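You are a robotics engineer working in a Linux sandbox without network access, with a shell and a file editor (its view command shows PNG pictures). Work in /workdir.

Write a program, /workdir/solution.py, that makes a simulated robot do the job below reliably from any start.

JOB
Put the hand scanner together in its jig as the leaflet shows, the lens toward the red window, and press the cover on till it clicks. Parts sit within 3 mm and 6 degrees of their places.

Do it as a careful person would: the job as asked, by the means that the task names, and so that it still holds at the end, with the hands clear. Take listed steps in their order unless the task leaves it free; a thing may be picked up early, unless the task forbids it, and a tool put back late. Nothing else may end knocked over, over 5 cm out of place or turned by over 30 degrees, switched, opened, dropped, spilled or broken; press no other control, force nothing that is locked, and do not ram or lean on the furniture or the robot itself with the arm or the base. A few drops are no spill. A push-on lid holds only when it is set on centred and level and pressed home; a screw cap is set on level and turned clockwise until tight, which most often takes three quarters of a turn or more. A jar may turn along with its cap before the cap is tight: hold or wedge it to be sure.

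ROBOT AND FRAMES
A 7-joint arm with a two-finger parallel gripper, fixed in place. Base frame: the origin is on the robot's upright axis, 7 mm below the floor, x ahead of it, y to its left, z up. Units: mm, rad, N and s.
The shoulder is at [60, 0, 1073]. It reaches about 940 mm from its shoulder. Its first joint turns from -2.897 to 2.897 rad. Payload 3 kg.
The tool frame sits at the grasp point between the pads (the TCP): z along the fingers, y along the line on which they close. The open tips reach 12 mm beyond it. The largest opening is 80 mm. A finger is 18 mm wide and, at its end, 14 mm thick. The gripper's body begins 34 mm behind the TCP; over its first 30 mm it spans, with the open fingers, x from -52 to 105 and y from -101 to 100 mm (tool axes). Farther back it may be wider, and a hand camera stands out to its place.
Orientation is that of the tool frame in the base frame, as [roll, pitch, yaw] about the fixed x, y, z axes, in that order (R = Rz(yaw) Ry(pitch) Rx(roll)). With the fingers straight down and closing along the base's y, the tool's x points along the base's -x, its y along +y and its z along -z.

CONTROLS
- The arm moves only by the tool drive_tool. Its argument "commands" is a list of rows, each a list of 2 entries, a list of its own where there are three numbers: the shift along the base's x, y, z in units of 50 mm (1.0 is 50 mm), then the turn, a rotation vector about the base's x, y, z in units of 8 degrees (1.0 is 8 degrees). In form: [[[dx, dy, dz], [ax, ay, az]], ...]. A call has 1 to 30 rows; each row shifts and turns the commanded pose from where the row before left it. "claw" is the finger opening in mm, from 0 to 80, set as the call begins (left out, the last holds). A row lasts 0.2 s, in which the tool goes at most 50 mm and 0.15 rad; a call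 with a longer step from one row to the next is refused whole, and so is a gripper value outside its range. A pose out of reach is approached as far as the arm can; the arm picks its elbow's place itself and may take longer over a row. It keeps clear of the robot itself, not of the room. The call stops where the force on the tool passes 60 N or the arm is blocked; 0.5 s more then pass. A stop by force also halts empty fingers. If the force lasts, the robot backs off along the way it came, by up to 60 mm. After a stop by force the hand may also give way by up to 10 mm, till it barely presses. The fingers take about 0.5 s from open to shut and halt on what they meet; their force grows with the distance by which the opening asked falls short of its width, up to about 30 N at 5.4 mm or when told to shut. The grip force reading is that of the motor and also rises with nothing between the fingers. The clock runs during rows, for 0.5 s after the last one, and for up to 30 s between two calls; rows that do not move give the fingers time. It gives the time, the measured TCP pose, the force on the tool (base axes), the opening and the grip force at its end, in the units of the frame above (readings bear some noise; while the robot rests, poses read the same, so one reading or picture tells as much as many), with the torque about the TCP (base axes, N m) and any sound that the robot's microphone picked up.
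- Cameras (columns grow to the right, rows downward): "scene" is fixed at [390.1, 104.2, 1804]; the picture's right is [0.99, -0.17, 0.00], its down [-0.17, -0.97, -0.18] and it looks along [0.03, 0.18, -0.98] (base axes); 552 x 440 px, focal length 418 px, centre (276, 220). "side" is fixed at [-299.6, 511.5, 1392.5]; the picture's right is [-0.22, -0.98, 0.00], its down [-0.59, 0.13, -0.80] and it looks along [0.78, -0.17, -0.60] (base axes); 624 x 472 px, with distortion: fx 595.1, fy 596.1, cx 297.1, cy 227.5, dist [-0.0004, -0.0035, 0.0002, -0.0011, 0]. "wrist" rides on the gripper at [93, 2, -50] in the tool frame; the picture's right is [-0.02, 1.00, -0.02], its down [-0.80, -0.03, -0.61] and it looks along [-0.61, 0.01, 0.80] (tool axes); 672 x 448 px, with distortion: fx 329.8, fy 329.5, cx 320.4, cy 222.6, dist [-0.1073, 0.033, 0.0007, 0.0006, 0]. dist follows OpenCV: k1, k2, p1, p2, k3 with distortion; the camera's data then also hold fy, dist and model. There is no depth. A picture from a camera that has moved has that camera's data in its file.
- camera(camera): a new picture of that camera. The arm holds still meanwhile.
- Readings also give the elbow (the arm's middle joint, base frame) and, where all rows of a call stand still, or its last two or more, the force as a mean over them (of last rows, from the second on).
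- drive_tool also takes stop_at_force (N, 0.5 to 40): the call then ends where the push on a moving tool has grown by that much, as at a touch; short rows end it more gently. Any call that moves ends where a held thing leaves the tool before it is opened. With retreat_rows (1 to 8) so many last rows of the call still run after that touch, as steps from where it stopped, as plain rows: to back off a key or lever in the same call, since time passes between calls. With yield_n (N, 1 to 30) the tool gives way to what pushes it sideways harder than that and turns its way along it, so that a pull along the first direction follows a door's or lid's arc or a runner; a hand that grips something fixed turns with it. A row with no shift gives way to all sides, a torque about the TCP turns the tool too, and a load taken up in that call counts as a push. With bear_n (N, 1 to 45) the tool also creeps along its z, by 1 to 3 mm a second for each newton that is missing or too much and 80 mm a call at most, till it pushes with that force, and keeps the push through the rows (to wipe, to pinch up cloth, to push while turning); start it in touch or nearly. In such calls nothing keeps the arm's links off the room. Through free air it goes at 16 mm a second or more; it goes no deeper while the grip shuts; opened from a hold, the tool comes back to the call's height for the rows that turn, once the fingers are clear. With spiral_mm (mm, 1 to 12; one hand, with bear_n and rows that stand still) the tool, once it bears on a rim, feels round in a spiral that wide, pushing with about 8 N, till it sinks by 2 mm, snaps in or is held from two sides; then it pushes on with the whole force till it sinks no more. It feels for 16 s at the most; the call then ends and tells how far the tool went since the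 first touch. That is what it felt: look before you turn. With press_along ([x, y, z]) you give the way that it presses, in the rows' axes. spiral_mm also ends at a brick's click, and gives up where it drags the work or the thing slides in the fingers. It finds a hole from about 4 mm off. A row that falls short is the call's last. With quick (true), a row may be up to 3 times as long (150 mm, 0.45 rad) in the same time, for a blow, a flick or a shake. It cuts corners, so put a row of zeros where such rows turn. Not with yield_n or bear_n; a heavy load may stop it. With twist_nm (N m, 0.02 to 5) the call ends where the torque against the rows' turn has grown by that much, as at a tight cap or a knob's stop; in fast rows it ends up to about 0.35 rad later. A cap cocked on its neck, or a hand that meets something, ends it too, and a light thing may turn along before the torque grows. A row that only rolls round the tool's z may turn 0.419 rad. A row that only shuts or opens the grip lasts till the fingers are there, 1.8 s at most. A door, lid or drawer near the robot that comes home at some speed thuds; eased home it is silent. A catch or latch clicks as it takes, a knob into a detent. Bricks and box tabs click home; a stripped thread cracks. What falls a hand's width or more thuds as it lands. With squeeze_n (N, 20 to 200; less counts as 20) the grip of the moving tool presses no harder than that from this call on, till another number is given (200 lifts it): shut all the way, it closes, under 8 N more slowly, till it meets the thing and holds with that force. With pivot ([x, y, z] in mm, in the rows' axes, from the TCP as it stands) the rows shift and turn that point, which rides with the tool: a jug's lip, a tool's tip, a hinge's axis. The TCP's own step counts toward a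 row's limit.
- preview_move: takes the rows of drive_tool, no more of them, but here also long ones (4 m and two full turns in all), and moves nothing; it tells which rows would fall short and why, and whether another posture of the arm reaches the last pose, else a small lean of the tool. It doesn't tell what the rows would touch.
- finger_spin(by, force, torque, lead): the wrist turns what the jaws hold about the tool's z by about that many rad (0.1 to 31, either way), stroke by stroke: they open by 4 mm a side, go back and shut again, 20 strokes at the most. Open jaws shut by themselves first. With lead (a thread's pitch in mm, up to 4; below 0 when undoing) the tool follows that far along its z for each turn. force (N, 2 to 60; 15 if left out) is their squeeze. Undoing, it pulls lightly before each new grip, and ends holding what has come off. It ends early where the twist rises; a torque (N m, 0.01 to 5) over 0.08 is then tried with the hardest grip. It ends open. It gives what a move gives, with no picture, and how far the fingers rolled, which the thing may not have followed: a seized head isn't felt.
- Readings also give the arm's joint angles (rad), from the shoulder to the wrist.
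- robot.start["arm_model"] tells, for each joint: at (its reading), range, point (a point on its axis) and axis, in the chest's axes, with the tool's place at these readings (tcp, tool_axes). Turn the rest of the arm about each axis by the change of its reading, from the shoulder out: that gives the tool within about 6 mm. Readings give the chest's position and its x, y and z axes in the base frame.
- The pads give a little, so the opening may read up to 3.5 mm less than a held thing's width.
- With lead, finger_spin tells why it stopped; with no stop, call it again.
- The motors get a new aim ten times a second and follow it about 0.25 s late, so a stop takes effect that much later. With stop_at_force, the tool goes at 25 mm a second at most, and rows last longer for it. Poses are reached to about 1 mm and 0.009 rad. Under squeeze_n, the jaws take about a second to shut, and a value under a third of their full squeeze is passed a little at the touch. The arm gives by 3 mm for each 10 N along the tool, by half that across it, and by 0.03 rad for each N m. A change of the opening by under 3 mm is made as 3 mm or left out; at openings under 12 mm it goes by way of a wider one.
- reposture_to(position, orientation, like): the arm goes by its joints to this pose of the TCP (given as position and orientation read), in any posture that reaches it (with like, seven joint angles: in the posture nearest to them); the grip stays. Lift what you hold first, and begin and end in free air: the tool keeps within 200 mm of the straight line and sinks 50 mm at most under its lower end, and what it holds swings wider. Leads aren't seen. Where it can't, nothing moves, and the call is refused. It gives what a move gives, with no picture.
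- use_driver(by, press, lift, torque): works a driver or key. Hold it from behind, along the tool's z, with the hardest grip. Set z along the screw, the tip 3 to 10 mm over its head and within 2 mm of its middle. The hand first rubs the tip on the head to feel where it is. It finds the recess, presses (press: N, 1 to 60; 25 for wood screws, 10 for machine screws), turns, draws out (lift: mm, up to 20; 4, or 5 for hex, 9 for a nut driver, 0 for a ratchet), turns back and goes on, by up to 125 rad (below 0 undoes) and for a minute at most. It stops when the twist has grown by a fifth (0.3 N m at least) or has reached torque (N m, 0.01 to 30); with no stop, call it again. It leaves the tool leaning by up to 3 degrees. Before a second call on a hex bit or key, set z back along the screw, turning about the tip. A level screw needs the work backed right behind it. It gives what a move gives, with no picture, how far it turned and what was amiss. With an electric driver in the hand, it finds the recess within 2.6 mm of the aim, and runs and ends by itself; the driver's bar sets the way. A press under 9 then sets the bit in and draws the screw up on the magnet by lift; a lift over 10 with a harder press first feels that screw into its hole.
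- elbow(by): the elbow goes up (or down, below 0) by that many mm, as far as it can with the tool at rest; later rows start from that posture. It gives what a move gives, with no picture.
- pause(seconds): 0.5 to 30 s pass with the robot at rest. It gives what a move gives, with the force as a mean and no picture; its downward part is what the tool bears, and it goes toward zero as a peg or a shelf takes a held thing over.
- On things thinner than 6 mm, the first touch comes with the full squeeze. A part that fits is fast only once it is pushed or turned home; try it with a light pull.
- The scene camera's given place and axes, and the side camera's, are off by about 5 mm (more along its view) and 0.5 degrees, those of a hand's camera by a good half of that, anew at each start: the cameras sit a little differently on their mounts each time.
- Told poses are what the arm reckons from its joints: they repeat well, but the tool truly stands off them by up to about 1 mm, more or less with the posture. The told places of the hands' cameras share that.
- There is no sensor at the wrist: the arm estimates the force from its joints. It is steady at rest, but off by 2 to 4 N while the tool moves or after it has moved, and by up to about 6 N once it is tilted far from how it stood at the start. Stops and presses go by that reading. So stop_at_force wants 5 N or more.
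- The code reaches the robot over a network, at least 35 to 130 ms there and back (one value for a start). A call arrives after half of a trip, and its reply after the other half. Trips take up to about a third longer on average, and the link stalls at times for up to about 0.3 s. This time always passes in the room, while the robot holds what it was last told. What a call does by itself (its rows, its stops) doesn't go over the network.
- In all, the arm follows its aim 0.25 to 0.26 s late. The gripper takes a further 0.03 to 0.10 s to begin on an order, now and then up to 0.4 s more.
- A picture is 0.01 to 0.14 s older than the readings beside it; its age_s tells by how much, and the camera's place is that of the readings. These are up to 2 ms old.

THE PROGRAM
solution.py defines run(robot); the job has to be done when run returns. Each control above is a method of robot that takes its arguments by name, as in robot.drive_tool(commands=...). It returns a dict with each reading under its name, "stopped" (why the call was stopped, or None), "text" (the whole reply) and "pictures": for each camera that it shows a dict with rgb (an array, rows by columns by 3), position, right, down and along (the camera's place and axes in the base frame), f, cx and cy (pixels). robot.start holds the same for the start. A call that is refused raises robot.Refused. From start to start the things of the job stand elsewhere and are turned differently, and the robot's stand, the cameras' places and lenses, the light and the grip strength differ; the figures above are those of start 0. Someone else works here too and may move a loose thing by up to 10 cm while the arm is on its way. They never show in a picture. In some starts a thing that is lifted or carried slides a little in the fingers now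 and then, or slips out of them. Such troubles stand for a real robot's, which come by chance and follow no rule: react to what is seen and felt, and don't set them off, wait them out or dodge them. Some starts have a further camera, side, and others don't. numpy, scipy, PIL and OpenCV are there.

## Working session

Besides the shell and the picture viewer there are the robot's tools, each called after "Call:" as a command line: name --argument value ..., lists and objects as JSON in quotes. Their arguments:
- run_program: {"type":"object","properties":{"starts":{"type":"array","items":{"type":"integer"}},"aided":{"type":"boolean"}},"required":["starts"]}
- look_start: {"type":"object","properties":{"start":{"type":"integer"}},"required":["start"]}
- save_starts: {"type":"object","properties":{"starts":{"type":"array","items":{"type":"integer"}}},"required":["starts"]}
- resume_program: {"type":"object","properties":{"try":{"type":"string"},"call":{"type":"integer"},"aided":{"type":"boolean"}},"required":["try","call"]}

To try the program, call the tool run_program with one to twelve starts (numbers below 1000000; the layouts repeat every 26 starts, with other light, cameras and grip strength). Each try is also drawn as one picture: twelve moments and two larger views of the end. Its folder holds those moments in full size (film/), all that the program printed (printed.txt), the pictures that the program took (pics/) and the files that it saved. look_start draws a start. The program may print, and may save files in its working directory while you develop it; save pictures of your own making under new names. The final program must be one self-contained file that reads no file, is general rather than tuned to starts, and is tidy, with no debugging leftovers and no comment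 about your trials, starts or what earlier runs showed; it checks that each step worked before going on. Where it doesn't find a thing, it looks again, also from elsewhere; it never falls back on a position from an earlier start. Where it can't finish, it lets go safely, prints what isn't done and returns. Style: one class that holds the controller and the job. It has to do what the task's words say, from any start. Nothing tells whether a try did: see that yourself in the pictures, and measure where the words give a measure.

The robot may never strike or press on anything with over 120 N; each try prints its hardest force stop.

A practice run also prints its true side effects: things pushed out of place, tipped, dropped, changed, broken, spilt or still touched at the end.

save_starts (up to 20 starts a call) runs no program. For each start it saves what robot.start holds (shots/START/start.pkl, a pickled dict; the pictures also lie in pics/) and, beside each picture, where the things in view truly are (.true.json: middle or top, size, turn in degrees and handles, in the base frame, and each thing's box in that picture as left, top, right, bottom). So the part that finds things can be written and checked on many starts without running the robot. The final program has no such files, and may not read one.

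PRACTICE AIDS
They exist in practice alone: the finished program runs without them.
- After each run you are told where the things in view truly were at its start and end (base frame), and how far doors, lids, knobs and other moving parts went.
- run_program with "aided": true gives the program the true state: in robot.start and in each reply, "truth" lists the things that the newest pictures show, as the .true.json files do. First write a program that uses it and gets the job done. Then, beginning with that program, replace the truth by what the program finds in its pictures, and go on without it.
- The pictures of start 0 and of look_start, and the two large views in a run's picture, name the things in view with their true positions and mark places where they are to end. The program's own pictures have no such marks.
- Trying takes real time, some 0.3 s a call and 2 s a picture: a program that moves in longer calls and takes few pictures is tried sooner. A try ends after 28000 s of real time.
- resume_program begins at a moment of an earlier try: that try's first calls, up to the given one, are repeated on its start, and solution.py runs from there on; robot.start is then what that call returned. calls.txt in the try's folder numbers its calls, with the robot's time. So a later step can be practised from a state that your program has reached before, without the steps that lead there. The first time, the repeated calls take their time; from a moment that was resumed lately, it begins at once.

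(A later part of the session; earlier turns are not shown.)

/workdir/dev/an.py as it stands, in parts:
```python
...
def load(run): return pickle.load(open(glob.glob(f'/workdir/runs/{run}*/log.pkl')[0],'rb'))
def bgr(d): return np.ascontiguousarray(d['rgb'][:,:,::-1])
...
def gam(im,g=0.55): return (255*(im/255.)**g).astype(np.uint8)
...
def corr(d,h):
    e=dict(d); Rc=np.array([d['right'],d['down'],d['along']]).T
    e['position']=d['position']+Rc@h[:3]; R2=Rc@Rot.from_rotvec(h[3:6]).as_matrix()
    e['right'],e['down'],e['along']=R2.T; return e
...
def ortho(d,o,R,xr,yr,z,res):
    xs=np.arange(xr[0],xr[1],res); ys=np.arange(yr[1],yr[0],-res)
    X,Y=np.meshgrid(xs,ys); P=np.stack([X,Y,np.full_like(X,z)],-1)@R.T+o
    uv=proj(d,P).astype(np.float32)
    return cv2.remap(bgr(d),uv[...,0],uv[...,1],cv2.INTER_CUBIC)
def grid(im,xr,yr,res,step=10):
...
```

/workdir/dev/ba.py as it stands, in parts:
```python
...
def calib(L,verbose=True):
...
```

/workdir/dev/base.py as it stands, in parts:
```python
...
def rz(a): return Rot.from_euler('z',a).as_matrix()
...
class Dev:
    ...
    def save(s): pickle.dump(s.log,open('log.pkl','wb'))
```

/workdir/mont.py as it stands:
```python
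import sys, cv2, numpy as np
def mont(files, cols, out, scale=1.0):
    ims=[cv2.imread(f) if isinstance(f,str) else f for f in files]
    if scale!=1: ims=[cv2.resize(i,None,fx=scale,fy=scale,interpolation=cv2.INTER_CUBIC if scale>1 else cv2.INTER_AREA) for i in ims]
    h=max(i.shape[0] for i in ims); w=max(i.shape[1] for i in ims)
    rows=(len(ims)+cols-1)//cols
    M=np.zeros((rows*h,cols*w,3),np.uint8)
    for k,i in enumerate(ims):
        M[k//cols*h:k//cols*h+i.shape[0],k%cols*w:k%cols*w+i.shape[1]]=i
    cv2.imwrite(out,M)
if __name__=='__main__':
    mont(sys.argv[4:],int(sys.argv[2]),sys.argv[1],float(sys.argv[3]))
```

View /workdir/v/a.png

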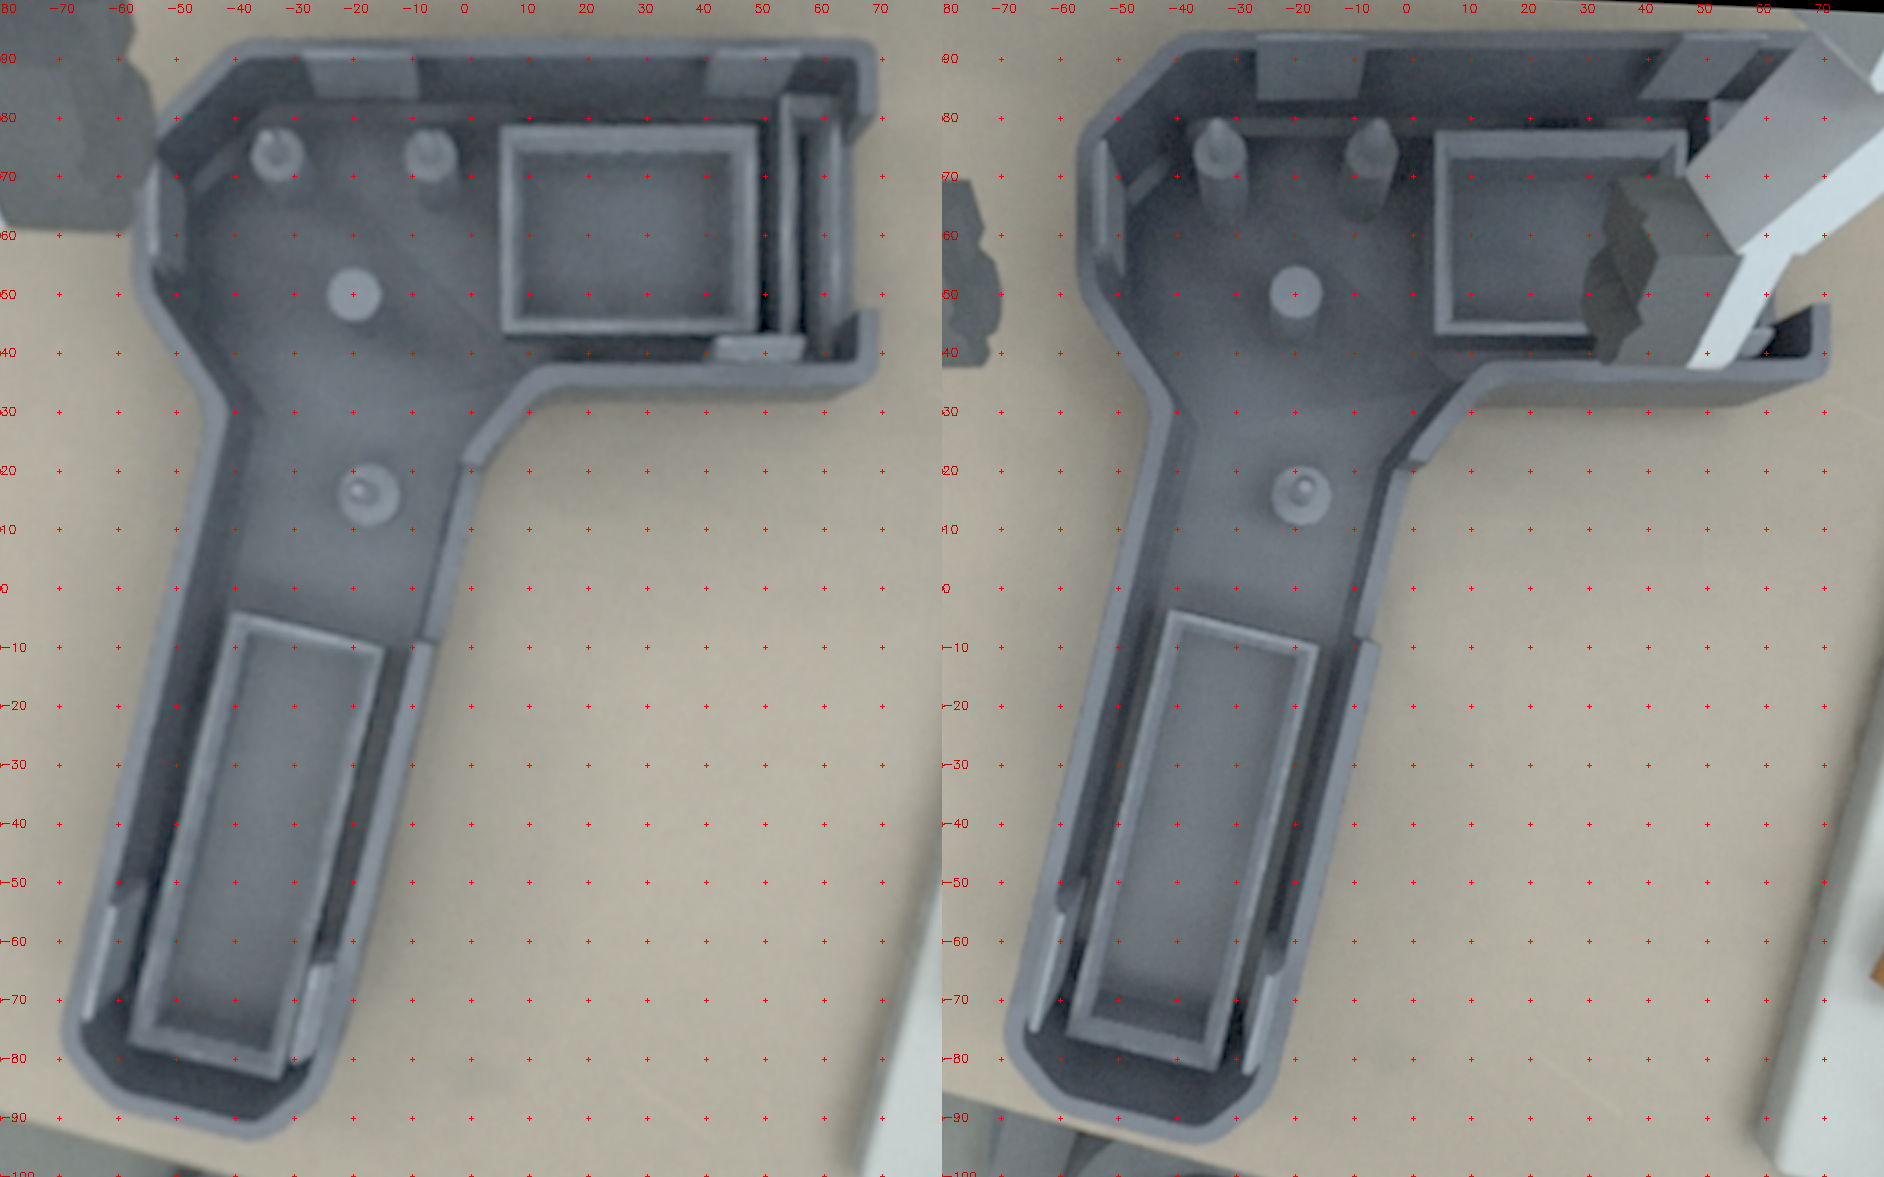

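View /workdir/v/b.png

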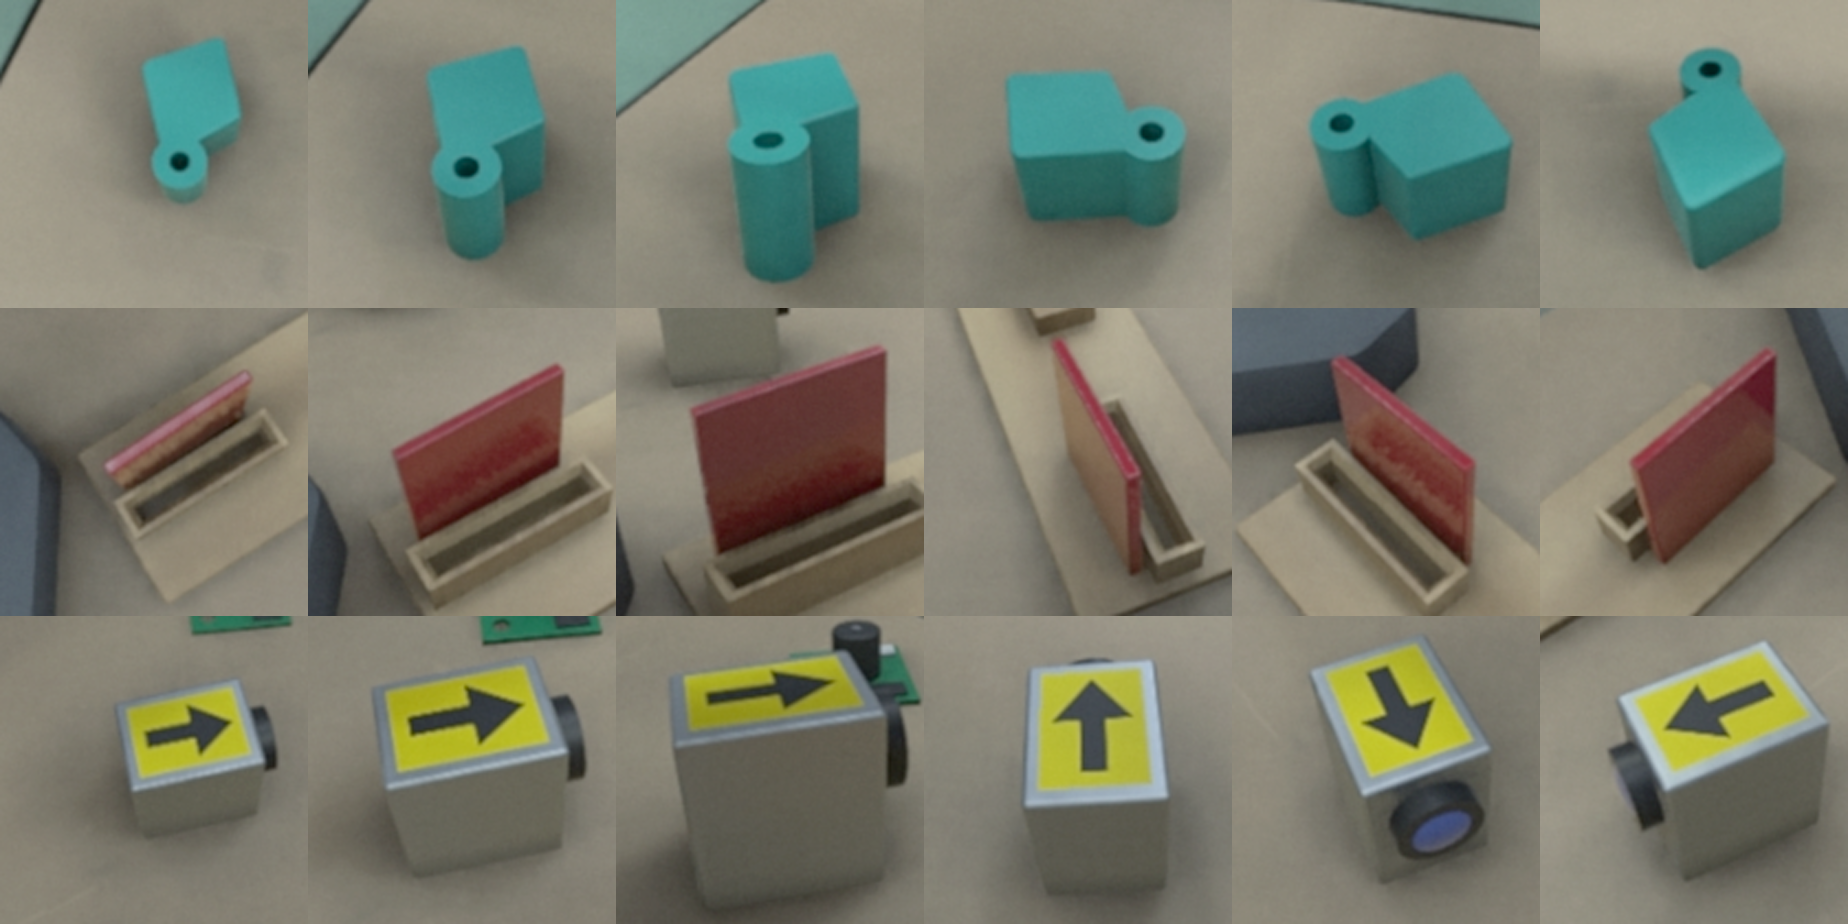

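```bash
cd /workdir/dev; rm ../v/*.png; python3 ba.py 007; python3 -c "
from an import *
L=load('007'); h=np.load('h007.npy')
mont([gam(bgr(L[i])[::-1,::-1][145:305,265:425],.7) for i in (1,2,4,6,19,20,21,22,24,25)],5,'../v/b.png',2)
mont([gam(bgr(L[i])[::-1,::-1],.7) for i in (10,13,30,34)],2,'../v/a.png',1)
"
```

```text
7316 1.000746509772802 0.37779595340273886 [-2.6871793  -1.37832255 -1.46671636] [-0.33183617 -0.03065888  0.67033387] [0.05802998 0.11752837 0.23094477 0.0003575  0.00028671 0.00058718]
2859 0.5063200562095159 0.4148594192192849 [-3.05783975 -0.74455325  0.11803847] [-0.29561004  0.10723052  0.11168492] [0.09131563 0.27047723 0.43743062 0.00058306 0.00044012 0.00153153]
1042 4.439132971221104 0.24285636482946038 [-0.18013567 -3.5326021  -3.69856692] [-0.50284875 -0.66052042  1.53320519] [0.22329144 0.47730192 0.58128711 0.00137248 0.00105283 0.00135448]
```

View /workdir/v/a.png

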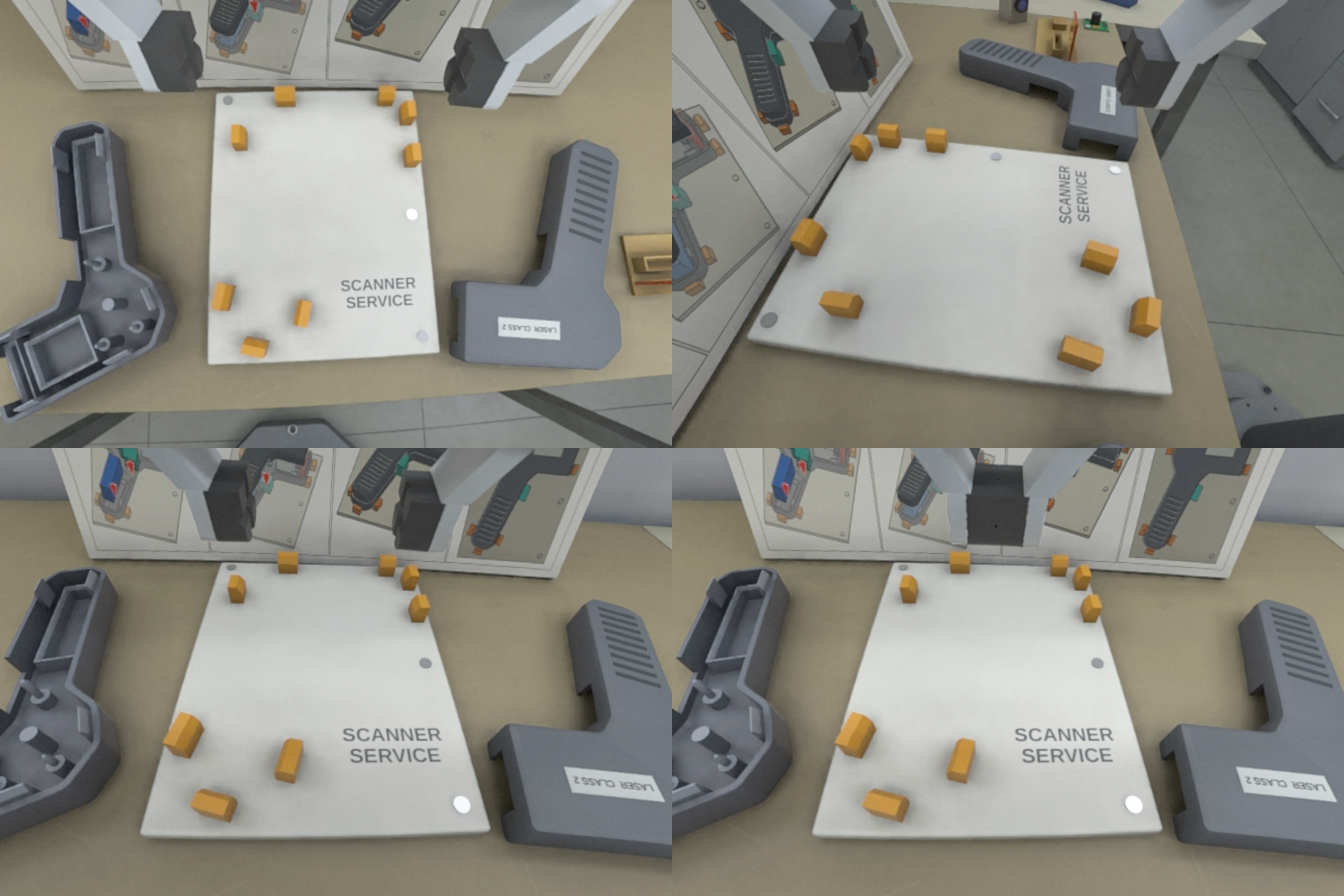

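View /workdir/v/b.png

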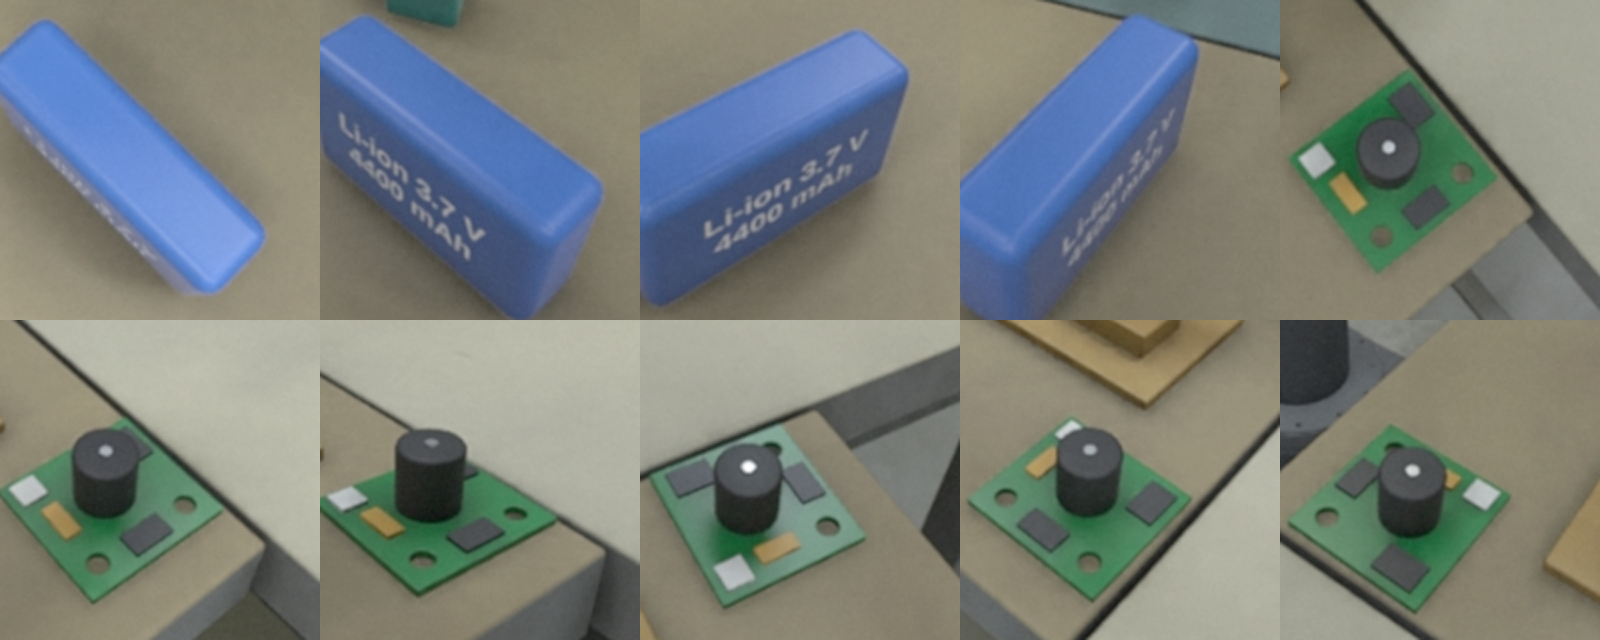

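```bash
cd /workdir/dev; python3 -c "
from ba import *
L=load('007'); h=calib(L[:28]); np.save('h007.npy',h)
def pan(L,h,i,n,z,xr,yr,res,step=10,c=None,yaw=None,g=.6):
    t=L[i]['truth'].get(n); o=np.array(list(t['centre'][:2])+[t['foot_top_z'][0]]) if c is None else np.array(c); R=rz(math.radians(t['yaw'] if yaw is None else yaw))
    return grid(gam(ortho(corr(L[i],h),o,R,xr,yr,z,res),g),xr,yr,res,step)
print(L[10]['truth']['jig'])
M=load('005'); g=np.load('h005.npy')
mont([pan(L,h,10,'jig',8,(-100,100),(-120,120),.25,c=[490,410,742.4],yaw=-46),pan(M,g,29,'cover',26,(-80,80),(-100,100),.21)],2,'../v/a.png')
r=(-25,25)
mont([pan(L,h,19,'board',2,r,r,.1,5),pan(M,g,7,'trigger',27,r,r,.1,5),pan(M,g,48,'module',39,r,r,.1,5)],3,'../v/b.png')
"
```

```text
2356 2.995847794214712 0.5740477340488439 [-2.85336091 -0.94283587 -1.98949129] [-0.20587321  0.0257949   0.51686427] [7.58221391e-02 1.43547363e-01 3.91973506e-01 4.97481263e-04
 3.58855095e-04 6.96444893e-04]
{'centre': array([491.54161776, 409.72873893, 750.        ])}
```

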